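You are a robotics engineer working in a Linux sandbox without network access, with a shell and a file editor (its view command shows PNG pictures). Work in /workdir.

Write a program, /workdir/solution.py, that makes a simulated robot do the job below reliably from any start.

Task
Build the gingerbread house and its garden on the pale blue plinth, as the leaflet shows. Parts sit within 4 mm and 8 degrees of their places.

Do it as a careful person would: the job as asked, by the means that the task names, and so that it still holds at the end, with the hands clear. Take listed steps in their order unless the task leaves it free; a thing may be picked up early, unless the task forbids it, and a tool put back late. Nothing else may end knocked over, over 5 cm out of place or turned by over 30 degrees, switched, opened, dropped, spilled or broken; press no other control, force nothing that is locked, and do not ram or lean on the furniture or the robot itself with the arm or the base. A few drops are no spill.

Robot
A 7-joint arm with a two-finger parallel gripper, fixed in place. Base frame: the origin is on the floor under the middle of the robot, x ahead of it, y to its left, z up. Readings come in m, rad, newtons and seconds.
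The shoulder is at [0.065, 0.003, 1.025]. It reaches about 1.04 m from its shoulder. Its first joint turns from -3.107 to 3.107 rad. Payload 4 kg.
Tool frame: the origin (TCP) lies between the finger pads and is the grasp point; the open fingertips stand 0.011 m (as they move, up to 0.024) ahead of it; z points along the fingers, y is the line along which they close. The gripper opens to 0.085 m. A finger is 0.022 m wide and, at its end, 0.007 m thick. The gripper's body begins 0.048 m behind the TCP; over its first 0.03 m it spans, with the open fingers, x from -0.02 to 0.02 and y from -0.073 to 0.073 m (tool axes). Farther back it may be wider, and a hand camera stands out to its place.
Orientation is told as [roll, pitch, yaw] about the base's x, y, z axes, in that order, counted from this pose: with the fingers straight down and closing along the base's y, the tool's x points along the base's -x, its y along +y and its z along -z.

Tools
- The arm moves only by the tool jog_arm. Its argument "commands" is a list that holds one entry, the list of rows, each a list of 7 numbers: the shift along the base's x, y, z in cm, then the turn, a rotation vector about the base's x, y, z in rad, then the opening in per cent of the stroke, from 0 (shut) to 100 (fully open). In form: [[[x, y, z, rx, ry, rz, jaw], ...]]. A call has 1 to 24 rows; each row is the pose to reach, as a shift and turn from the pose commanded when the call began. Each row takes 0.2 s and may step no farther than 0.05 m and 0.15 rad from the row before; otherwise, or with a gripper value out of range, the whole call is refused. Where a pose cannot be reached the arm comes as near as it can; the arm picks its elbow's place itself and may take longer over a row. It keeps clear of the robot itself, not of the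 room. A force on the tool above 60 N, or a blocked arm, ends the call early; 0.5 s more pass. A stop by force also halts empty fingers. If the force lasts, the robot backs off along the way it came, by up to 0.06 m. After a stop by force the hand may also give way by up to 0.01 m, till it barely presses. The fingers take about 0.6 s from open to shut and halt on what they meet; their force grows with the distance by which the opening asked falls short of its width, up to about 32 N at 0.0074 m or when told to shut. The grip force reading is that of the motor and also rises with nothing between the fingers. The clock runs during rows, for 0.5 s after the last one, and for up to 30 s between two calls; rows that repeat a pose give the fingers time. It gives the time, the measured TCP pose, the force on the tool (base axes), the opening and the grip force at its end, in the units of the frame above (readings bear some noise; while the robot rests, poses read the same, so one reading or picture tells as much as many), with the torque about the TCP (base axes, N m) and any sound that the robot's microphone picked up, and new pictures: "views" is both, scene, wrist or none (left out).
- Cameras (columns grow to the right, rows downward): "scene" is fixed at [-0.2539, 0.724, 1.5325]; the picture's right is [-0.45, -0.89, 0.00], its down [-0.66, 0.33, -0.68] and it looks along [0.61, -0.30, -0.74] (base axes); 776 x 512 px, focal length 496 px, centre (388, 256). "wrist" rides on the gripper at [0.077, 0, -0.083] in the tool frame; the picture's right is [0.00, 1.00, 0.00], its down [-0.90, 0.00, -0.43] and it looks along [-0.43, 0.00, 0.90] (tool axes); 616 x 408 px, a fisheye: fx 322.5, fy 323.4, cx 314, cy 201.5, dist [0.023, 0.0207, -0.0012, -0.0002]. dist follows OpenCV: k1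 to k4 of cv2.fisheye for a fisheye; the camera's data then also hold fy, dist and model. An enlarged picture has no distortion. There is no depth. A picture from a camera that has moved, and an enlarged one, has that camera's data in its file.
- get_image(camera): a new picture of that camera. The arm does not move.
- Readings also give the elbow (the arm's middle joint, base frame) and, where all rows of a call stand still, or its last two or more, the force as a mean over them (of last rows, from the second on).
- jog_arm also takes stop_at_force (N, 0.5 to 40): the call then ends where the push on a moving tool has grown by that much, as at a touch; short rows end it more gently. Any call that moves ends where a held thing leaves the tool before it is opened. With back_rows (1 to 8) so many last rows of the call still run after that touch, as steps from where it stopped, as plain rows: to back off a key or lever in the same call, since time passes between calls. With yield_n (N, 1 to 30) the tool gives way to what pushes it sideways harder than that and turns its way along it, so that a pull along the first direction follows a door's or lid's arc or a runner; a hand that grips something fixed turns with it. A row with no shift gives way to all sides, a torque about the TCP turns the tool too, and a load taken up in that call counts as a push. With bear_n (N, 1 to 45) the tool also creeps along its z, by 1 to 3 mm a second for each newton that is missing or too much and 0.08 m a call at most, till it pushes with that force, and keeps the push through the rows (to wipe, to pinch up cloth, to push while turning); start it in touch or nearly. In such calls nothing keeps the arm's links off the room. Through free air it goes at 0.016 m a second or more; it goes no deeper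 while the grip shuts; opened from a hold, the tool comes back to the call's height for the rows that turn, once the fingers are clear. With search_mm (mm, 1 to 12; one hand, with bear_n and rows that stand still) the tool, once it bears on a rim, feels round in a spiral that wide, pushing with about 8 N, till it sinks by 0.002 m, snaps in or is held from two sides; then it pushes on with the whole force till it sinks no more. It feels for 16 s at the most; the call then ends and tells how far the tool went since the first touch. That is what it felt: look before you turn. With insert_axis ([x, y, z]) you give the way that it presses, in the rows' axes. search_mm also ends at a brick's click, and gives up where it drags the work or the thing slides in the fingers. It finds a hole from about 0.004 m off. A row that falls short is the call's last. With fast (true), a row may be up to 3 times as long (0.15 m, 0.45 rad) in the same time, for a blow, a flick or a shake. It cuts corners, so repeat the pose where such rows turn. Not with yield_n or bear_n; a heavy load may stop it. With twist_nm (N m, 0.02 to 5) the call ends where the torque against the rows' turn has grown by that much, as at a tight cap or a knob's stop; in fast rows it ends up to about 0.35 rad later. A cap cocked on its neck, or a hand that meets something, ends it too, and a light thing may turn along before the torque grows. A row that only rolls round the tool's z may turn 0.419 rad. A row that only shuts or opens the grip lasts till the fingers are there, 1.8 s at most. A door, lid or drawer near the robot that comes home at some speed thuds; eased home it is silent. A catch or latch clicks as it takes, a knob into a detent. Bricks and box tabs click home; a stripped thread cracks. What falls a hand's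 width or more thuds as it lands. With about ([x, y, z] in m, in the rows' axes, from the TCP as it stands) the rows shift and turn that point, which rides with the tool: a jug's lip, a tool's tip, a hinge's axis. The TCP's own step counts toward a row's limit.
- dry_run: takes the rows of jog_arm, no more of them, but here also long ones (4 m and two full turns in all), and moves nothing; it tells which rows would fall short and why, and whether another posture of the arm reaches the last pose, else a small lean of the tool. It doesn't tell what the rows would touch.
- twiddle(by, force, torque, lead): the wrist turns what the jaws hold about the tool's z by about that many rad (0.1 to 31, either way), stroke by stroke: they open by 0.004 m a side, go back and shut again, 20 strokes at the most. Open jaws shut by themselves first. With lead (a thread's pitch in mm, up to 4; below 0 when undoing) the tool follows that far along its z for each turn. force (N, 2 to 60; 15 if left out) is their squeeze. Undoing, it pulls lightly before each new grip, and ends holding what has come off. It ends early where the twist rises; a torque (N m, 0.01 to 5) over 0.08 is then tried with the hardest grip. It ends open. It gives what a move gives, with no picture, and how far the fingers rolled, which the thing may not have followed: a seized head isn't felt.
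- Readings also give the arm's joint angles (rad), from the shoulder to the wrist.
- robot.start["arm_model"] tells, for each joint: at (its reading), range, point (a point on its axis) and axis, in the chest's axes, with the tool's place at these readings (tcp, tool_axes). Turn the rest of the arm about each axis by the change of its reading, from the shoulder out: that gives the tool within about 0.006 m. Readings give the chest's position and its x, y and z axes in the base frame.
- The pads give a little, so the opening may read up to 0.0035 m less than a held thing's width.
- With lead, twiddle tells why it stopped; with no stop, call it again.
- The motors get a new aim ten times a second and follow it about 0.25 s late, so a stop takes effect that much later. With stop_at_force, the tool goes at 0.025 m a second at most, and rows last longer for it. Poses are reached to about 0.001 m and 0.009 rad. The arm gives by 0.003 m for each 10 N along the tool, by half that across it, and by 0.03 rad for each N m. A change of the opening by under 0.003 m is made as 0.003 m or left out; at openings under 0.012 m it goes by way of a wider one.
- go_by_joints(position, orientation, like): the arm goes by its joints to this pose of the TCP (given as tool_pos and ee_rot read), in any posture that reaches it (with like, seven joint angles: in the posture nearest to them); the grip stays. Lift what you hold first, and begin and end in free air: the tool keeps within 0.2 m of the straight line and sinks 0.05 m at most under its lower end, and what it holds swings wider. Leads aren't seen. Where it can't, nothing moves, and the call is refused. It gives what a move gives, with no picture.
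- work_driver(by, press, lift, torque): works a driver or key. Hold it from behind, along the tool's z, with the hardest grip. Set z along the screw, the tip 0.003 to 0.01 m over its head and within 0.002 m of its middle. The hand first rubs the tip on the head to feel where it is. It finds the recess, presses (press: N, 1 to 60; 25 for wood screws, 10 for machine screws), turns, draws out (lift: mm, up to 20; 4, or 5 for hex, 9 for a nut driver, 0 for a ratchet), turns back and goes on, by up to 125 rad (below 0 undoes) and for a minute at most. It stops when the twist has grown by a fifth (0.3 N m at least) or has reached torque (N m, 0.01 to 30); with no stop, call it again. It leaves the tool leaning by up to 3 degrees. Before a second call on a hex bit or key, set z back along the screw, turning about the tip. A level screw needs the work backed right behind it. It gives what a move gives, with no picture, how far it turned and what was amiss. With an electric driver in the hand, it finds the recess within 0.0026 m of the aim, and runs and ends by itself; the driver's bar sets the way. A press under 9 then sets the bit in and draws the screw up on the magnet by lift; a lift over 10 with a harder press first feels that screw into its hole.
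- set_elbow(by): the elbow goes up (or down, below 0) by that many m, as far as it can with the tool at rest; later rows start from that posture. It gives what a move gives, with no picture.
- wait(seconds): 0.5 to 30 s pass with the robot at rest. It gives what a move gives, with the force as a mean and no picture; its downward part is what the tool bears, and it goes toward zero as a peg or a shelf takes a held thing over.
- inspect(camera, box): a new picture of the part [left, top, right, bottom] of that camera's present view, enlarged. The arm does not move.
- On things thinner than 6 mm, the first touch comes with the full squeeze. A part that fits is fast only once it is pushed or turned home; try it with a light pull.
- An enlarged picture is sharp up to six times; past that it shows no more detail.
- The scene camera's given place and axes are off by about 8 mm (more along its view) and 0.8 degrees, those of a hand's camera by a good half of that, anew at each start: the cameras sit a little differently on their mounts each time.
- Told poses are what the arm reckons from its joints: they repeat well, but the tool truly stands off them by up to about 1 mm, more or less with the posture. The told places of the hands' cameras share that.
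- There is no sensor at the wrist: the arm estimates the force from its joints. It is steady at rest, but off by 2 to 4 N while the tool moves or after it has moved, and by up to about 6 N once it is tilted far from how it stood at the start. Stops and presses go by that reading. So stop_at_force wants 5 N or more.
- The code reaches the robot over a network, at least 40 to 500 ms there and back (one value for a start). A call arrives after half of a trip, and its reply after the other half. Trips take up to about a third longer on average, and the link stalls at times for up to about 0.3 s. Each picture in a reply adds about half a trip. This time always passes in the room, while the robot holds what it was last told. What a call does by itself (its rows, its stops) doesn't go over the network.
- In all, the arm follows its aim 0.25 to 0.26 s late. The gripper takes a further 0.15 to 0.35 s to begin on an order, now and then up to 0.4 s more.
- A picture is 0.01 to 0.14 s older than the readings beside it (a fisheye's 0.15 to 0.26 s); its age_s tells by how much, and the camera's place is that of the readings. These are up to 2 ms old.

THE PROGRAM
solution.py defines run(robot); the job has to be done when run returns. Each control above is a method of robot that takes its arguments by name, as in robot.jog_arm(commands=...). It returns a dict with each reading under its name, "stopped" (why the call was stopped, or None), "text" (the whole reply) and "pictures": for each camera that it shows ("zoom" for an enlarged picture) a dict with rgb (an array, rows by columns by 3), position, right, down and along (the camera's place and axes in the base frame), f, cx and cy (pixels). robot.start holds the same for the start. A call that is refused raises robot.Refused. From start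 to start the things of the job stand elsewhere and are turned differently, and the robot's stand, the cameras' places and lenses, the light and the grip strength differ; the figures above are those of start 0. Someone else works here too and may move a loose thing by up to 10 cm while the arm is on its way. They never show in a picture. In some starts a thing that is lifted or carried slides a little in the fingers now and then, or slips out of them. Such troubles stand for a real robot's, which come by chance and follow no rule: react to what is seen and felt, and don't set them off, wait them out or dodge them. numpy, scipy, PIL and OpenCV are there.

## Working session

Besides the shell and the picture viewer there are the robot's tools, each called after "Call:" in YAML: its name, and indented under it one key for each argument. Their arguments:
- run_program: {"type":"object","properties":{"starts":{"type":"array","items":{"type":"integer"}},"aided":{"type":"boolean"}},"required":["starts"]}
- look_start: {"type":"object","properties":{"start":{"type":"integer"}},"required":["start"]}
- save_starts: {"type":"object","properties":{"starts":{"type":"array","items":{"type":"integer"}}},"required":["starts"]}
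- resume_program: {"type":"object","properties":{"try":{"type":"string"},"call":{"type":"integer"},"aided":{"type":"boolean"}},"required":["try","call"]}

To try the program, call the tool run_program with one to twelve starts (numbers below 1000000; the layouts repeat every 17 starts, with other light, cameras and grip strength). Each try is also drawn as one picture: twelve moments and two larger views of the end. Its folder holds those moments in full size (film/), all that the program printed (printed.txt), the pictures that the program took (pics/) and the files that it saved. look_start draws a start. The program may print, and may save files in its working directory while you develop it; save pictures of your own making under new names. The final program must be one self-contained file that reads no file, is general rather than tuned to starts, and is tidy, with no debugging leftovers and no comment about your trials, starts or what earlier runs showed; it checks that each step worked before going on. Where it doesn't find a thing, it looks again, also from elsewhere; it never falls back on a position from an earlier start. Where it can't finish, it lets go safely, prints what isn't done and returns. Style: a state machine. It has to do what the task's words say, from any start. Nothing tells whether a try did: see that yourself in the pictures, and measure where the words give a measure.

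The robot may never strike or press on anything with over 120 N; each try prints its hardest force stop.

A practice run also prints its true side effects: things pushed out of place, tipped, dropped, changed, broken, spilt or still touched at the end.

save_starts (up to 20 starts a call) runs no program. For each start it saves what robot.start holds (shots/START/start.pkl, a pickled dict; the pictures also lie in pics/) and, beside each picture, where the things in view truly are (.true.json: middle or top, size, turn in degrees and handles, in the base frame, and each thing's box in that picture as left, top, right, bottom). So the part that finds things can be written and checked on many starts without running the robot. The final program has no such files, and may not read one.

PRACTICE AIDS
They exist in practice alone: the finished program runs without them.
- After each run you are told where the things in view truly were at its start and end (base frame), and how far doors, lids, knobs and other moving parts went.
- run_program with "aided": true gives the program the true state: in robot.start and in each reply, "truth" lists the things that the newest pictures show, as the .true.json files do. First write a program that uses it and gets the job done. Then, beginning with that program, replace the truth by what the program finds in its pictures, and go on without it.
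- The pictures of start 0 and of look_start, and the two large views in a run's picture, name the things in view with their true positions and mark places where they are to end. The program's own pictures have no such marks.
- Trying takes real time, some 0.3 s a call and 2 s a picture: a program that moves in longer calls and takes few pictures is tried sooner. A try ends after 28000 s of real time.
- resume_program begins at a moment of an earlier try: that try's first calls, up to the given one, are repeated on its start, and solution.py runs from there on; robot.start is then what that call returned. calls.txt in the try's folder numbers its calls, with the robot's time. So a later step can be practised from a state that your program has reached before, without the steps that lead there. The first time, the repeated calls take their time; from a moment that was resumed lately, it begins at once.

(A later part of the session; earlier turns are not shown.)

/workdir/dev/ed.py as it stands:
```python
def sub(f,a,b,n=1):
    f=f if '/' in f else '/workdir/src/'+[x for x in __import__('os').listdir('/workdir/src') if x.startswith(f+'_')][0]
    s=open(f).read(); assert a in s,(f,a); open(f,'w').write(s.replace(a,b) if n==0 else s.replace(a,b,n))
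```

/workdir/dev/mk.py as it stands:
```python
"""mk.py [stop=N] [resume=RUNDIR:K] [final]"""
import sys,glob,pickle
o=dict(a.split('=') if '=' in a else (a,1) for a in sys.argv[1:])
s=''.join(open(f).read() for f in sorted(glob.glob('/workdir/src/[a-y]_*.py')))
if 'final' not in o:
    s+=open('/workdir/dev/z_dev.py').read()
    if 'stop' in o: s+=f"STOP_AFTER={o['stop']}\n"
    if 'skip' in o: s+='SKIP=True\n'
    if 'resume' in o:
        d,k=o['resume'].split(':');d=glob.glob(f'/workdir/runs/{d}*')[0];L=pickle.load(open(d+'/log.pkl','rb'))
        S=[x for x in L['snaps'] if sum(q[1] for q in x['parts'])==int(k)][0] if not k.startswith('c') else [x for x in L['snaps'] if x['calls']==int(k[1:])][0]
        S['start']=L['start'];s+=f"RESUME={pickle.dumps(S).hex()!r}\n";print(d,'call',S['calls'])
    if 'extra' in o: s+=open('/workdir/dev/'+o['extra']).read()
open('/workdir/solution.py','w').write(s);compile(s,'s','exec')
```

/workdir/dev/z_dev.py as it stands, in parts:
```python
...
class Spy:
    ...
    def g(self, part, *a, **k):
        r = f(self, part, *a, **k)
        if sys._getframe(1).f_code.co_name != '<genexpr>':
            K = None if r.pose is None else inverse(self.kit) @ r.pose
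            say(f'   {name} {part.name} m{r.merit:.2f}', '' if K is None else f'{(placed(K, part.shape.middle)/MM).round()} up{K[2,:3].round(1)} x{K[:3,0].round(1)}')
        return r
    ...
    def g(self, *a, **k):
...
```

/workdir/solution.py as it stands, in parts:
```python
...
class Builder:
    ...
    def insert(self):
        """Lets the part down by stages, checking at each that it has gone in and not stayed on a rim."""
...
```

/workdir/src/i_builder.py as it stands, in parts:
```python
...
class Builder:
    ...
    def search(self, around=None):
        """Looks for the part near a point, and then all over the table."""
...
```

```bash
cd /workdir && sed -n 398,552p runs/057_start1009/log.txt | cut -c1-170
```

```text
   seatings door 0.68+ 0.17- 0.33- 0.00- [0.2 0.1 1.2][-0.2 -1.7 -0.1]
[654 t916 c153] choose door w15.7 g0.1 F[-1.  1. -2.] off[-0.  -0.1  1.2][ 0.2  1.4 -0.1] done=True
[654 t916 c153] reach figure w15.7 g0.1 F[-1.  1. -2.] 
   fit174 sight_part FIGURE m0.85 d[-0.9  0.8  0.2][-0.1  0.4  0. ]
[660 t928 c154] grip  w19.5 g0.2 F[-2.  2. -2.] plan 0.6 g0.5 pk0.0 z[-0.  -0.4 -0.9] x[ 0.  -0.9  0.4] -> z[-0.  -0.4 -0.9] x[ 0.  -0.9  0.4] r2 True
   fit175 sight_part FIGURE m0.81 d[-0.   0.5  0.1][ 0.   0.3 -0. ]
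   ask 6.5 -> 6.7/2.9
[667 t937 c154] lift  w6.7 g2.9 F[-2.  2. -0.] 
[668 t940 c154] carry  w6.7 g3.2 F[-2.  1.  1.] 
[671 t944 c154] approach  w6.7 g2.9 F[-2. -0.  0.] 
   fit176 sight_held PLINTH q0.67 d[ 0.6  0.7 -0.4][-0.  0. -0.]
   fit177 sight_held FIGURE m0.60 d[-1.2 -1.1 -1.5][-0.4  1.9  0.3]
[677 t948 c155] align  w6.7 g2.9 F[-3.  2. -0.] off[-0.7 -2.2 41. ][-0.4  2.1  0.3] done=False
   fit178 sight_held PLINTH q0.69 d[ 0.6  0.8 -0.3][-0.  0. -0.]
   fit179 sight_held FIGURE m0.50 d[-1.2 -0.6 -1.4][0.1 2.1 0.4]
[681 t949 c155] insert  w6.7 g3.1 F[-2.  2. -1.] off[-0.5  0.2 16.8][ 0.3  0.5 -0.1] done=False
   fit180 sight_held PLINTH q0.70 d[ 0.6  0.7 -0.4][-0.  0. -0.]
   fit181 sight_held FIGURE m0.54 d[-1.6 -1.4  0.1][-1.2  1.9 -0.1]
   fit182 sight_held PLINTH q0.66 d[ 0.4  0.6 -0.3][-0.   0.  -0.1]
   fit183 sight_held FIGURE m0.56 d[-4.1 -1.3  8. ][-1.1 -1.5  0.1]
[692 t958 c157] withdraw  w6.7 g2.7 F[-3.  3.  2.] off[-3.9  0.   8.1][-1.  -3.6 -0.3] done=False
[693 t961 c157] align  w6.7 g2.3 F[-0.  1. -0.] off[-3.9  0.   8.1][-1.  -3.6 -0.3] done=False
   fit184 sight_held PLINTH q0.71 d[ 0.6  0.6 -0.4][-0.  0. -0.]
   fit185 sight_held FIGURE m0.55 d[0.3 0.  0.2][ 0.1 -0.6 -0.1]
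[698 t964 c158] align  w6.7 g3.2 F[-2.  2. -2.] off[-3.1 -0.5 19. ][-0.8 -4.1 -0.4] done=False
   fit186 sight_held PLINTH q0.68 d[ 0.4  0.9 -0.2][-0.  0. -0.]
   fit187 sight_held FIGURE m0.55 d[ 0.1  0.2 -0.1][ 0.4 -0.4  0. ]
[702 t965 c158] insert  w6.7 g2.6 F[-2.  1. -1.] off[-0.2  0.6 16.6][ 0.   0.1 -0. ] done=False
   fit188 sight_held PLINTH q0.67 d[ 0.5  0.6 -0.2][-0.  0. -0.]
   fit189 sight_held FIGURE m0.54 d[-0.1  0.1 -0.1][ 0.1 -0.2  0. ]
   fit190 sight_held PLINTH q0.66 d[ 0.4  0.5 -0.5][-0.  0. -0.]
   fit191 sight_held FIGURE m0.59 d[-1.  -0.   8.7][ 0.4 -9.1  0.6]
[713 t974 c160] withdraw  w6.7 g2.6 F[-3.  4.  3.] off[-3.4 -0.3  9.5][ 0.1 -8.7  0.6] done=False
[714 t977 c160] align  w6.7 g2.5 F[-5.  1. -0.] off[-3.4 -0.3  9.5][ 0.1 -8.7  0.6] done=False
   fit192 sight_held PLINTH q0.63 d[ 0.4  0.4 -0.5][-0.  0. -0.]
   fit193 sight_held FIGURE m0.57 d[ 0.6 -0.2 -0.9][-0.3 -2.2  0.2]
[719 t980 c161] align  w6.7 g2.9 F[-2.  1. -0.] off[-2.3 -0.3 17.2][ -0.2 -10.7   0.8] done=False
   fit194 sight_held PLINTH q0.64 d[ 0.5  0.3 -0.2][-0.  0. -0.]
   fit195 sight_held FIGURE m0.53 d[ 0.6 -0.1 -2. ][-0.4 -1.  -0.3]
[723 t981 c161] insert  w6.7 g2.6 F[-2.  2. -0.] off[ 0.   0.5 15.4][ 0.2  1.3 -0.7] done=False
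   fit196 sight_held PLINTH q0.67 d[ 0.6  0.5 -0.1][-0.  0. -0.]
   fit197 sight_held FIGURE m0.57 d[ 0.6 -0.1 -0.3][-0.4 -2.4 -0.1]
   fit198 sight_held PLINTH q0.65 d[ 0.6  0.4 -0.3][-0.  0. -0.]
   fit199 sight_held FIGURE m0.59 d[-0.1  0.1  6. ][ -0.5 -12.5  -0.4]
[734 t990 c163] withdraw  w6.7 g2.6 F[-6. -0.  3.] off[-3.5  0.1  7.6][ -0.1 -11.6  -0.2] done=False
[735 t993 c163] align  w6.7 g2.2 F[-2.  1. -2.] off[-3.5  0.1  7.6][ -0.1 -11.6  -0.2] done=False
   fit200 sight_held PLINTH q0.60 d[ 0.7  0.4 -0.1][-0.  0. -0.]
   fit201 sight_held FIGURE m0.57 d[ 0.1 -0.1  0.8][0.1 1.  0.3]
[740 t997 c164] align  w6.7 g2.7 F[-4.  2.  0.] off[-3.1 -0.1 17.4][ -0.  -10.7   0. ] done=False
   fit202 sight_held PLINTH q0.64 d[ 0.7  0.1 -0. ][-0. -0. -0.]
   fit203 sight_held FIGURE m0.51 d[-0.2  0.1 -0.5][0.3 1.4 0.2]
[744 t997 c164] insert  w6.7 g2.6 F[-4.  2.  1.] off[-1.   0.5 16.4][ 0.2  0.2 -0. ] done=False
   fit204 sight_held PLINTH q0.66 d[ 0.5  0.2 -0.2][-0.  0. -0.]
   fit205 sight_held FIGURE m0.51 d[ 0.1  0.1 -0. ][0.6 1.6 0.1]
   STOPPED jog_arm stopped in row 5: the force on the tool changed by as much as was aske [0.3674, 0.3545, 0.7827] [-4.1, 1.3, 0.8] 0.0067 3.0
   fit206 sight_held PLINTH q0.67 d[ 0.7 -0.1 -0.2][-0.  0.  0.]
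   fit207 sight_held FIGURE m0.52 d[-0.1  0.1 -0.2][0.5 1.1 0.4]
[755 t1006 c166] withdraw  w6.7 g2.9 F[-4.  2.  1.] off[-3.1  0.8 12.6][ 0.3 -0.5  0.2] done=False
[756 t1009 c166] align  w6.7 g2.8 F[-2.  0. -2.] off[-3.1  0.8 12.6][ 0.3 -0.5  0.2] done=False
   fit208 sight_held PLINTH q0.67 d[ 0.7 -0.  -0.1][-0.  0. -0.]
   fit209 sight_held FIGURE m0.55 d[-0.2  0.  -0.2][0.4 1.5 0.3]
[761 t1012 c166] align  w6.7 g2.5 F[-3.  0. -2.] off[-2.9  0.1 17.9][0.1 0.  0. ] done=False
   fit210 sight_held PLINTH q0.68 d[ 0.7  0.1 -0.1][-0. -0. -0.]
   fit211 sight_held FIGURE m0.55 d[ 0.   0.2 -0.1][ 0.5  1.3 -0.2]
[765 t1013 c167] insert  w6.7 g2.3 F[-3. -0. -2.] off[ 0.4  0.1 18. ][ 0.2 -0.3 -0.5] done=False
   fit212 sight_held PLINTH q0.66 d[ 0.6 -0.1 -0.1][-0.  0. -0.]
   fit213 sight_held FIGURE m0.49 d[0.  0.1 0.1][0.6 1.8 0.1]
   STOPPED jog_arm stopped in row 6: the force on the tool changed by as much as was aske [0.3667, 0.3539, 0.7829] [-3.3, 2.3, 0.4] 0.0067 2.1
   fit214 sight_held PLINTH q0.61 d[0.6 0.1 0.1][-0. -0.  0.]
   fit215 sight_held FIGURE m0.49 d[ 0.   0.1 -0.3][0.6 1.2 0.5]
[776 t1022 c169] withdraw  w6.7 g2.6 F[-4.  3.  1.] off[-3.  -0.1 12.5][ 0.2 -0.1  0.8] done=False
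[777 t1025 c169] align  w6.7 g2.1 F[-2.  0. -1.] off[-3.  -0.1 12.5][ 0.2 -0.1  0.8] done=False
   fit216 sight_held PLINTH q0.64 d[ 0.9 -0.2  0.1][-0.  0.  0.]
   fit217 sight_held FIGURE m0.56 d[-0.1  0.2  0.1][ 0.5  2.  -0.2]
[782 t1028 c170] align  w6.7 g3.1 F[-2.  0.  0.] off[-2.7 -0.  18.2][0.1 0.8 0.1] done=False
   fit218 sight_held PLINTH q0.68 d[ 0.7  0.1 -0.1][-0.  0. -0.]
   fit219 sight_held FIGURE m0.49 d[-0.   0.1  0.3][ 0.4  1.8 -0.3]
[786 t1029 c170] insert  w6.7 g2.8 F[-2.  0.  0.] off[ 0.2 -0.  17.9][-0.1 -0.   0. ] done=False
   fit220 sight_held PLINTH q0.61 d[0.5 0.1 0.2][-0.  0. -0.]
   fit221 sight_held FIGURE m0.57 d[0.  0.1 0.1][0.6 2.  0. ]
   STOPPED jog_arm stopped in row 6: the force on the tool changed by as much as was aske [0.3658, 0.3535, 0.7814] [-3.5, 1.7, 0.3] 0.0067 2.6
   fit222 sight_held PLINTH q0.63 d[ 0.6 -0.1  0. ][-0.  0.  0.]
   fit223 sight_held FIGURE m0.54 d[ 0.1  0.1 -0.5][0.1 0.8 0.1]
[797 t1038 c172] withdraw  w6.7 g2.6 F[-4.  2.  0.] off[-3.3 -1.  10.7][-0.2 -1.1  0.4] done=False
[798 t1040 c172] set_aside  w6.7 g2.3 F[-2.  1. -1.] 
[799 t1042 c172] carry  w6.7 g2.5 F[-3. -0. -4.] 
[801 t1046 c172] approach  w6.7 g2.2 F[-2.  0. -1.] 
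   fit224 sight_held FIGURE m0.48 d[-0.   0.2  0.4][ 0.3  1.2 -0.7]
[806 t1051 c173] align  w6.7 g2.5 F[-2.  0.  0.] off[ 0.3 -0.8 42.6][-0.1  0.5 -0.9] done=False
   fit225 sight_held FIGURE m0.51 d[-0.1  0.1  0. ][ 0.3  1.1 -0.1]
[809 t1052 c173] insert  w6.7 g2.7 F[-2.  0. -0.] off[ 0.3 -0.2 16.9][-0.1 -0.1  0.7] done=False
   fit226 sight_held FIGURE m0.53 d[-0.3 -0.  -0.7][ 0.   0.5 -0.4]
   fit227 sight_held FIGURE m0.55 d[-0.1  0.  -0.5][0.2 0.6 0.1]
[818 t1060 c175] release  w6.7 g2.8 F[-2.  1. -0.] off[0.6 0.  0.1][-0.4 -0.7  0.4] done=False
[820 t1065 c175] choose figure w15.7 g0.0 F[-2. -1. -2.] off[0. 0. 0.][0. 0. 0.] done=False
[820 t1065 c175] examine figure w15.7 g0.0 F[-2. -1. -2.] 
   fit228 examine FIGURE m0.70 d[5.2 0.1 0.8][-0.3  0.5  0.1]
[829 t1078 c175] reach figure w15.7 g0.0 F[-2.  1.  1.] 
   fit229 sight_part FIGURE m0.78 d[-1.3  0.2 -0.1][ 0.3 -0.  -0.2]
[834 t1087 c176] grip  w19.5 g0.1 F[-2.  1. -0.] plan 0.8 g0.5 pk0.0 z[-0.  -0.4 -0.9] x[-0.   0.9 -0.4] -> z[ 0.  -0.4 -0.9] x[ 0.   0.9 -0.4] r2 True
   fit230 sight_part FIGURE m0.62 d[-0.2  0.3 -0. ][ 0.  -0.3  0.4]
   ask 6.5 -> 6.7/4.4
[838 t1091 c176] lift  w6.7 g4.4 F[-3.  1. -1.] 
[839 t1093 c176] carry  w6.7 g4.2 F[-2.  1. -2.] 
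[841 t1097 c176] approach  w6.7 g4.0 F[-4.  4. -1.] 
   fit231 sight_held PLINTH q0.63 d[ 0.5 -0.3  0.1][-0. -0.  0.]
   fit232 sight_held FIGURE m0.52 d[ 1.3 -0.7 -0.8][-0.6 -0.6 -2. ]
[847 t1102 c176] align  w6.7 g4.1 F[-4.  2. -0.] off[ 1.  -1.2 41.6][-0.6 -0.4 -1.7] done=False
   fit233 sight_held PLINTH q0.67 d[ 0.6 -0.2  0. ][-0.1 -0.   0. ]
   fit234 sight_held FIGURE m0.44 d[-1.1 -0.5 -0.5][-0.4  2.4 -1.6]
[852 t1105 c177] align  w6.7 g3.9 F[-5.  0. -1.] off[-2.4 -0.2 17.9][0.1 3.1 0.2] done=False
   fit235 sight_held PLINTH q0.65 d[ 0.6 -0.1 -0. ][-0. -0.  0.]
   fit236 sight_held FIGURE m0.44 d[-2.  -0.3 -0.5][-0.1  3.6 -1.3]
[856 t1106 c178] insert  w6.7 g4.1 F[-5.  0. -1.] off[-1.  -0.1 17.1][0.1 1.4 0.4] done=False
   fit237 sight_held PLINTH q0.64 d[ 0.8 -0.1 -0.1][-0.1 -0.   0.1]
   fit238 sight_held FIGURE m0.46 d[ 1.2 -0.   2.3][-0.  -2.4 -0.5]
[862 t1111 c179] withdraw  w6.7 g4.0 F[-2.  3.  3.] off[ 0.   0.5 12.4][ 0.2 -2.3 -0.4] done=False
[863 t1114 c179] align  w6.7 g3.6 F[-3.  2. -0.] off[ 0.   0.5 12.4][ 0.2 -2.3 -0.4] done=False
   fit239 sight_held PLINTH q0.64 d[ 0.6 -0.1  0.1][-0.1 -0.   0. ]
   fit240 sight_held FIGURE m0.48 d[-0.3  0.   0.1][ 0.  -0.1  0.4]
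[868 t1117 c179] align  w6.7 g4.3 F[-3.  0. -2.] off[ 0.3  0.3 18.5][ 0.1 -2.4 -0. ] done=False
   fit241 sight_held PLINTH q0.64 d[ 0.8 -0.3 -0. ][-0. -0.  0.]
   fit242 sight_held FIGURE m0.43 d[-0.3  0.   0.1][0.  0.2 0.3]
[872 t1118 c180] insert  w6.7 g4.2 F[-3. -0. -1.] off[-0.2  0.1 17.5][-0.   0.1 -0.1] done=False
   fit243 sight_held PLINTH q0.62 d[ 0.8 -0.4  0.1][-0.1 -0.   0.1]
   fit244 sight_held FIGURE m0.44 d[ 0.6 -0.1  2. ][-0.2 -1.9  0.2]
[878 t1123 c180] withdraw  w6.7 g3.9 F[-3. -0.  3.] off[-0.2  0.6 12.5][-0.3 -2.1 -0.2] done=False
[879 t1126 c181] align  w6.7 g4.1 F[-2.  0. -1.] off[-0.2  0.6 12.5][-0.3 -2.1 -0.2] done=False
   fit245 sight_held PLINTH q0.69 d[ 0.4 -0.3 -0. ][-0.1  0.   0. ]
   fit246 sight_held FIGURE m0.49 d[1.2 0.2 2. ][ 0.4 -2.5  0.2]
[884 t1129 c181] align  w6.7 g4.5 F[-1.  2. -0.] off[ 1.6 -0.1 18.8][ 0.3 -2.7 -0.1] done=False
   fit247 sight_held PLINTH q0.68 d[ 0.7 -0.3 -0. ][-0.  -0.   0.1]
   fit248 sight_held FIGURE m0.44 d[0.5 0.3 0.9][ 0.5 -0.8  0.4]
[888 t1130 c182] insert  w6.7 g4.2 F[-1.  2. -0.] off[-0.6  0.2 16. ][0.1 1.5 0. ] done=False
   fit249 sight_held PLINTH q0.62 d[ 0.7 -0.2 -0.3][-0. -0.  0.]
   fit250 sight_held FIGURE m0.48 d[2.3 0.2 3.2][ 0.5 -4.5 -0.1]
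[894 t1135 c183] withdraw  w6.7 g3.6 F[-4.  2.  3.] off[ 0.9 -0.3 12.6][ 0.  -3.5 -0.6] done=False
[895 t1138 c183] align  w6.7 g3.8 F[-5.  0. -2.] off[ 0.9 -0.3 12.6][ 0.  -3.5 -0.6] done=False
   fit251 sight_held PLINTH q0.67 d[ 0.7 -0.2 -0.2][-0.1 -0.   0.1]
   fit252 sight_held FIGURE m0.50 d[-0.4  0.1  0.2][0.3 0.1 0.3]
[900 t1142 c183] align  w6.7 g4.1 F[-4.  3. -0.] off[ 0.9 -1.3 18. ][ 0.3 -3.4 -0.3] done=False
   fit253 sight_held PLINTH q0.65 d[ 0.6 -0.5 -0.1][-0. -0.  0.]
   fit254 sight_held FIGURE m0.51 d[0.3 0.2 0. ][ 0.4 -0.6  0.1]
[904 t1142 c184] insert  w6.7 g4.2 F[-4.  3. -1.] off[ 0.3 -0.1 17.3][ 0.  -0.7 -0.3] done=False
   fit255 sight_held PLINTH q0.66 d[ 0.7 -0.4 -0.1][-0. -0.  0.]
   fit256 sight_held FIGURE m0.45 d[-0.3  0.3  0.2][ 0.5  0.3 -0. ]
   fit257 sight_held PLINTH q0.62 d[ 1.  -0.   0.7][ 0.  -0.1  0. ]
   fit258 sight_held FIGURE m0.47 d[-0.3  0.4  0.6][ 0.4 -0.   0.5]
[915 t1152 c186] release  w7.0 g3.7 F[-4.  2.  3.] off[-1.1 -0.4  1. ][0.2 0.3 0.4] done=False
[917 t1158 c186] check  w16.0 g0.1 F[-3.  1. -0.] off[0. 0. 0.][0. 0. 0.] done=False
   fit259 confirm FIGURE m0.52 d[-2.5 -0.3 -0.7][-0.9 -0.7 -0.8]
   seatings figure 0.27- 0.22- 0.24- 0.29- 0.00- [-1.   0.2 10.2][ 0.1  0.8 -4. ]
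[920 t1158 c187] choose figure w16.0 g0.1 F[-3.  1. -0.] off[-2.5 -0.3 -0.7][-0.9 -0.7 -0.8] done=True
[920 t1158 c187] examine orange gumdrop w16.0 g0.1 F[-3.  1. -0.] 
   fit260 examine ORANGE_GUMDROP m0.69 d[1.4 3.7 0.5][-1.1  0.6 -0.5]
```

```bash
cd /workdir && cat > dev/t80.py <<'EOF'
import glob,re,collections
seqs=collections.defaultdict(list);tot=collections.Counter()
for d in sorted(glob.glob('/workdir/runs/0[45]*')):
    if int(d.split('/')[-1][:3])<45: continue
    try: L=open(d+'/log.txt').read().split('\n')
    except Exception: continue
    part=None;seq=[]
    for l in L:
        m=re.match(r'\[(\d+) t\d+ c\d+\] (\w+) (.*?) w[\d.]+ ',l)
        if not m: continue
        st=m.group(2)
        if st in('reach','examine'): part=re.sub('^(left|right) ','',m.group(3))
        if st=='withdraw':
            o=re.search(r'off\[(.*?)\]\[(.*?)\]',l);p=[float(x) for x in o.group(1).split()];r=[float(x) for x in o.group(2).split()]
            seq.append(('+' if r[1]>0 else '-') if abs(r[1])>2.5 else 'L')
        if st in('release','set_aside','lost'):
            tot[part]+=1
            if seq: seqs[part].append(''.join(seq)+{'release':'','set_aside':'!','lost':'?'}[st])
            seq=[]
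for p in tot: print(p,tot[p],len(seqs[p]),' '.join(sorted(seqs[p],key=len)))
EOF
python dev/t80.py; grep -n "FIGURE\b" src/b_kit.py; grep -n "def plate" -A14 src/b_kit.py
```

```text
door gable 62 1 L
window gable 61 1 LL-
wall 130 1 LLL
roof panel 124 0 
ridge roll 95 0 
chimney 66 0 
dark tree half 116 2 LL L-+
light tree half 116 0 
door 58 2 - L
figure 60 3 -- LL- ---LLL!
orange gumdrop 71 1 L
purple gumdrop 58 0 
candy stick 114 0 
fence 125 8 - - + L +- +- +- +-
43:FIGURE = plate("ginger", [[(13, 0), (9, 22)], [(9, 22), (9, 34)], [(7, 34), (7, 38)], arc(45, 10, -30)],
14:def plate(colour, middle_pieces, side_pieces=(), tab=0, marks=(), side_marks=()):
15-    """A symmetric plate from the right halves of its middle pieces and from its right-hand pieces."""
16-    if tab:
17-        middle_pieces = [*middle_pieces, [(tab, 0), (tab, 1.5 - TAB_DEPTH), (tab - 1.5, -TAB_DEPTH)]]
18-    outlines = [half + mirrored(half) for half in middle_pieces]
19-    outlines += [outline for piece in side_pieces for outline in (piece, mirrored(piece))]
20-    marks = [*marks, *side_marks, *[(mirrored(outline), tint) for outline, tint in side_marks]]
21-    faces = [at(y=-PLATE / 2 - 0.7, roll=90), at(y=PLATE / 2 + 0.7, yaw=180, roll=90)]
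22-    return Shape([(slab(outline, PLATE), colour) for outline in outlines],
23-                 [(face, outline, tint) for face in faces for outline, tint in marks], rounding=0.8)
24-
25-
26-def gable(marks):
27-    body = [[(50, 0), (50, 57), (0, RIDGE_Z)]]
28-    hook = [[(50, 40), (55.7, 45.2), (54.1, 54.1), (50, 57)], [(55.7, 45.2), (64.5, 57.8), (59.3, 61.5), (54.1, 54.1)]]
```

```bash
cd /workdir && for r in 03 04 05; do echo "runs $r*: $(ls -d runs/$r* | wc -l)"; cat runs/$r*/printed.txt | grep -E "left the fingers|not done" | sed 's/not done: \([^,]*\).*/not done from \1/' | sort | uniq -c | sort -rn | head -14; done
```

```text
runs 03*: 33
      1 not done from right fence
runs 04*: 44
     27 the ridge roll has left the fingers
      2 the left roof panel has left the fingers
      1 not done from ridge roll
      1 not done from door gable
      1 not done from chimney
runs 05*: 62
     10 the ridge roll has left the fingers
      3 the right roof panel has left the fingers
      3 the chimney has left the fingers
      2 the left roof panel has left the fingers
      1 not done from window gable
      1 not done from orange gumdrop
      1 not done from left wall
      1 not done from chimney
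```

```bash
cd /workdir && cat > dev/t81.py <<'EOF'
import glob,re,collections
for d in sorted(glob.glob('/workdir/runs/05*')):
    try: L=open(d+'/log.txt').read().split('\n')
    except Exception: continue
    hist=[];part=None;asks=[]
    for l in L:
        if l.strip().startswith('ask'): asks.append(l.split('ask')[1].strip())
        m=re.match(r'\[(\d+) t\d+ c\d+\] (\w+) (.*?) w([\d.]+) g([-\d.]+)',l)
        if not m: continue
        st=m.group(2)
        if st in('reach','examine'): part=m.group(3);hist=[];asks=[]
        hist.append(f'{st}:{m.group(4)}/{m.group(5)}')
        if st=='grip': pl=re.search(r'z\[.*?\]',l).group(0)
        if st=='lost': print(d.split('/')[-1],part,pl,asks,' '.join(hist[2:]))
EOF
python dev/t81.py; grep -l "SOUND" runs/05*/log.txt | head
```

```text
051_start130 left roof panel z[-0. -0. -1.] ['16.0 -> 18.0/4.8', '15.5 -> 18.0/5.4', '15.0 -> 18.0/7.2'] lift:18.0/7.2 carry:18.0/6.9 recover:15.2/0.1 lost:15.2/0.0
051_start135 right roof panel z[-0.  0. -1.] ['16.0 -> 18.0/8.7'] lift:18.0/8.7 carry:18.0/8.5 recover:15.2/0.1 lost:15.2/0.2
051_start144 ridge roll z[ 0. -0. -1.] ['13.1 -> 13.4/0.8', '12.9 -> 13.1/1.0'] lift:13.1/1.0 carry:13.1/0.9 approach:13.1/0.7 lost:13.1/0.4
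051_start144 chimney z[-0.2  0.  -1. ] ['34.5 -> 36.8/4.1', '34.0 -> 36.5/5.4'] lift:36.5/5.4 carry:36.5/5.0 recover:34.6/0.0 lost:34.6/0.1
051_start152 ridge roll z[ 0.  0. -1.] ['13.1 -> 13.6/0.7', '12.9 -> 13.6/0.3', '12.9 -> 12.8/1.3'] lift:12.8/1.3 lost:12.4/0.1
051_start152 chimney z[-0.1 -0.  -1. ] ['20.5 -> 22.8/5.6'] lift:22.8/5.6 lost:20.8/0.1
052_start143 ridge roll z[-0.  0. -1.] ['13.1 -> 13.9/1.0'] lift:13.9/1.0 lost:13.2/0.1
052_start149 right roof panel z[ 0.  0. -1.] ['16.0 -> 18.0/3.9', '15.5 -> 18.0/6.0'] lift:18.0/6.0 lost:15.6/0.1
052_start153 ridge roll z[ 0.  0. -1.] ['13.1 -> 13.3/0.7', '12.9 -> 13.7/1.1'] lift:13.7/1.1 lost:13.3/0.1
056_start1002 ridge roll z[-0.  0. -1.] ['13.1 -> 13.3/0.6', '12.9 -> 13.5/1.0'] lift:13.5/1.0 lost:13.3/0.0
056_start1011 ridge roll z[ 0. -0. -1.] ['13.1 -> 13.7/0.7', '12.9 -> 13.7/0.8'] lift:13.7/0.8 lost:13.2/0.1
057_start1007 ridge roll z[-0. -0. -1.] ['13.1 -> 13.5/1.2'] lift:13.5/1.2 carry:13.5/1.3 approach:13.2/0.1 lost:13.2/0.0
057_start1017 left roof panel z[-0.1  0.  -1. ] ['16.0 -> 18.1/5.4', '15.5 -> 18.1/9.4'] lift:18.1/9.4 lost:15.1/0.1
057_start163 ridge roll z[-0.  0. -1.] ['12.9 -> 13.3/0.9'] lift:13.3/0.9 lost:12.9/0.0
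057_start163 ridge roll z[-0. -0. -1.] ['13.1 -> 13.3/0.8', '12.9 -> 13.3/0.4', '12.8 -> 12.9/0.8'] lift:12.9/0.8 lost:12.5/0.0
```

```bash
cd /workdir && python dev/mk.py final && cp solution.py solution_final_b.py && sed -n 1,45p src/c_vision.py && sed -n 1,30p solution.py && grep -nE "open\(|pickle|truth|import |print\(" solution.py; grep -n -B6 -A4 "^FOUND" solution.py; awk 'length>120' solution.py | wc -l
python - <<'EOF'
import ast,re
s=open('/workdir/solution.py').read();t=ast.parse(s)
names=[]
for n in ast.walk(t):
    if isinstance(n,(ast.FunctionDef,ast.ClassDef)): names.append(n.name)
for n in t.body:
    if isinstance(n,ast.Assign):
        for x in ast.walk(n.targets[0]):
            if isinstance(x,ast.Name): names.append(x.id)
print('unused:',[n for n in set(names) if len(re.findall(r'\b'+n+r'\b',s))<2])
EOF
```

```text
# ---------------------------------------------------------------------------------------------------- vision

# Each colour's mean and deviation in redness, blueness and brightness, relative to the plinth's blue.
PALETTE = {
    "blue": ((0.0, 0.01, -0.1), (0.03, 0.06, 0.25)), "socket": ((-0.11, 0.2, -1.0), (0.06, 0.1, 0.3)),
    "wood": ((0.165, -0.44, -0.35), (0.025, 0.045, 0.3)),
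    "ginger": ((0.35, -0.49, -1.08), (0.045, 0.11, 0.4)), "chocolate": ((0.29, -0.21, -1.4), (0.045, 0.07, 0.27)),
    "wafer": ((0.155, -0.63, -0.6), (0.03, 0.1, 0.4)), "icing": ((0.15, -0.22, -0.05), (0.04, 0.08, 0.3)),
    "fir": ((-0.63, -0.7, -0.9), (0.16, 0.2, 0.42)), "lime": ((-0.43, -0.96, -0.45), (0.09, 0.17, 0.33)),
    "crimson": ((0.88, 0.02, -1.6), (0.18, 0.22, 0.4)),
    "red": ((0.94, -0.15, -1.4), (0.12, 0.12, 0.5)), "yellow": ((0.01, -1.05, -0.25), (0.06, 0.18, 0.35)),
    "orange": ((0.33, -0.38, -0.55), (0.04, 0.11, 0.35)), "purple": ((0.33, 0.22, -0.7), (0.07, 0.17, 0.45)),
}
BACKGROUND = {"blue", "wood"}
TO_FEATURES = np.array([[1, 0, 0], [-1.23, -1.15, 1], [0.3, 1, 0]], np.float32)
GLARE = math.log(258)
USUAL_BLUE = np.array([0.06, 0.12, 0], np.float32)


def likeness(logs, white, colour, shade=0.0):
    """How sure it is, from 0 to 1, that logarithms of red, green and blue show a colour of the palette.

    The thing may lie in a shadow that takes up to `shade` off its brightness.  Where the red alone is overexposed,
    the thing may be any amount redder than it looks, and may as well be the mat, which is as pale as icing.
    """
    features, clipped = (logs - white) @ TO_FEATURES, (logs[..., 0] > GLARE) & (logs[..., 1] < GLARE)

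    def density(name):
        mean, deviation = np.array(PALETTE[name], np.float32)
        off = features - mean
        off[..., 2] += np.clip(-off[..., 2], 0, shade)
        off[clipped, 0] = np.maximum(off[clipped, 0], 0)
        breadth = np.where(clipped, 0.3, deviation[0]) * deviation[1:].prod()
        return np.exp(-0.5 * ((off / deviation) ** 2).sum(-1)) / breadth

    own = density(colour)
    mat = clipped * density("icing") if colour != "icing" and clipped.any() else 0
    return own / (own + mat + sum(density(name) for name in BACKGROUND - {colour}) + 3)


class View:
    """A picture with its camera's pose (x right, y down, z along the view)."""

"""Builds the gingerbread house and its garden on the plinth, step by step as the leaflet shows.

The kit's parts are described by their shapes.  Each is found by fitting its shape to the pictures, gripped just
hard enough to carry it, measured again in the hand above its place, let down, and checked.  `Builder` is the state
machine that does this; everything before it is geometry, vision and arm handling.

Poses are 4 x 4 matrices in the base frame, in metres.  Shapes are written down in millimetres.
"""
import collections
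import contextlib
import copy
import functools
import itertools
import math

import cv2
import numpy as np
from scipy.interpolate import interp1d
from scipy.ndimage import gaussian_filter1d
from scipy.optimize import least_squares
from scipy.spatial import ConvexHull
from scipy.spatial.transform import Rotation, Slerp

MM = 0.001
DEG = math.pi / 180
X_AXIS, Y_AXIS, UP = np.eye(3)


# ---------------------------------------------------------------------------------------------------- geometry

9:import collections
10:import contextlib
11:import copy
12:import functools
13:import itertools
14:import math
16:import cv2
17:import numpy as np
18:from scipy.interpolate import interp1d
19:from scipy.ndimage import gaussian_filter1d
20:from scipy.optimize import least_squares
21:from scipy.spatial import ConvexHull
22:from scipy.spatial.transform import Rotation, Slerp
1930:        print(f"the {self.part.name} has left the fingers")
1950:        print(f"stopped: {trouble}")
1997:        print(f"not done: {', '.join(missing)}" if missing else "the house and its garden are built")
1105-FIXTURES = [Shape([(corners, "wood") for corners in pieces]) for pieces in (
1106-    [box((-400, 500), 900, (-60, TABLE_Z))], [box((-170, 130), 420, (TABLE_Z, MAT_Z))],
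1107-    [box((-55, 120), (165, 410), (MAT_Z, -1))], [box((-130, -90), (310, 400), (MAT_Z, -1))],
1108-    [box(x, y, (MAT_Z, z)) + [-120, place, 0] for place in (-200, -285) for x, y, z in ((12, 3.5, 8), (10, 21, -11))],
1109-    [box(2.5, 2.5, (MAT_Z, -12)) + [x, y, 0] for x in (-65, -45) for y in (-195, -275)])]
1110-
1111:FOUND = 0.3
1112-
1113-
1114-class Bench:
1115-    """What is known of the kit on the table."""
0
unused: []
```

```bash
cd /workdir && python - <<'EOF'
import sys
sys.path.insert(0,'dev')
from ed import sub
sub('f', "\nFOUND = 0.3\n", "\n# The merit from which a finding of a loose part is trusted.\nFOUND = 0.3\n")
EOF
python dev/mk.py final && cp solution.py solution_final_b.py && wc solution.py
```

```text
  2002  12676 105880 solution.py
```

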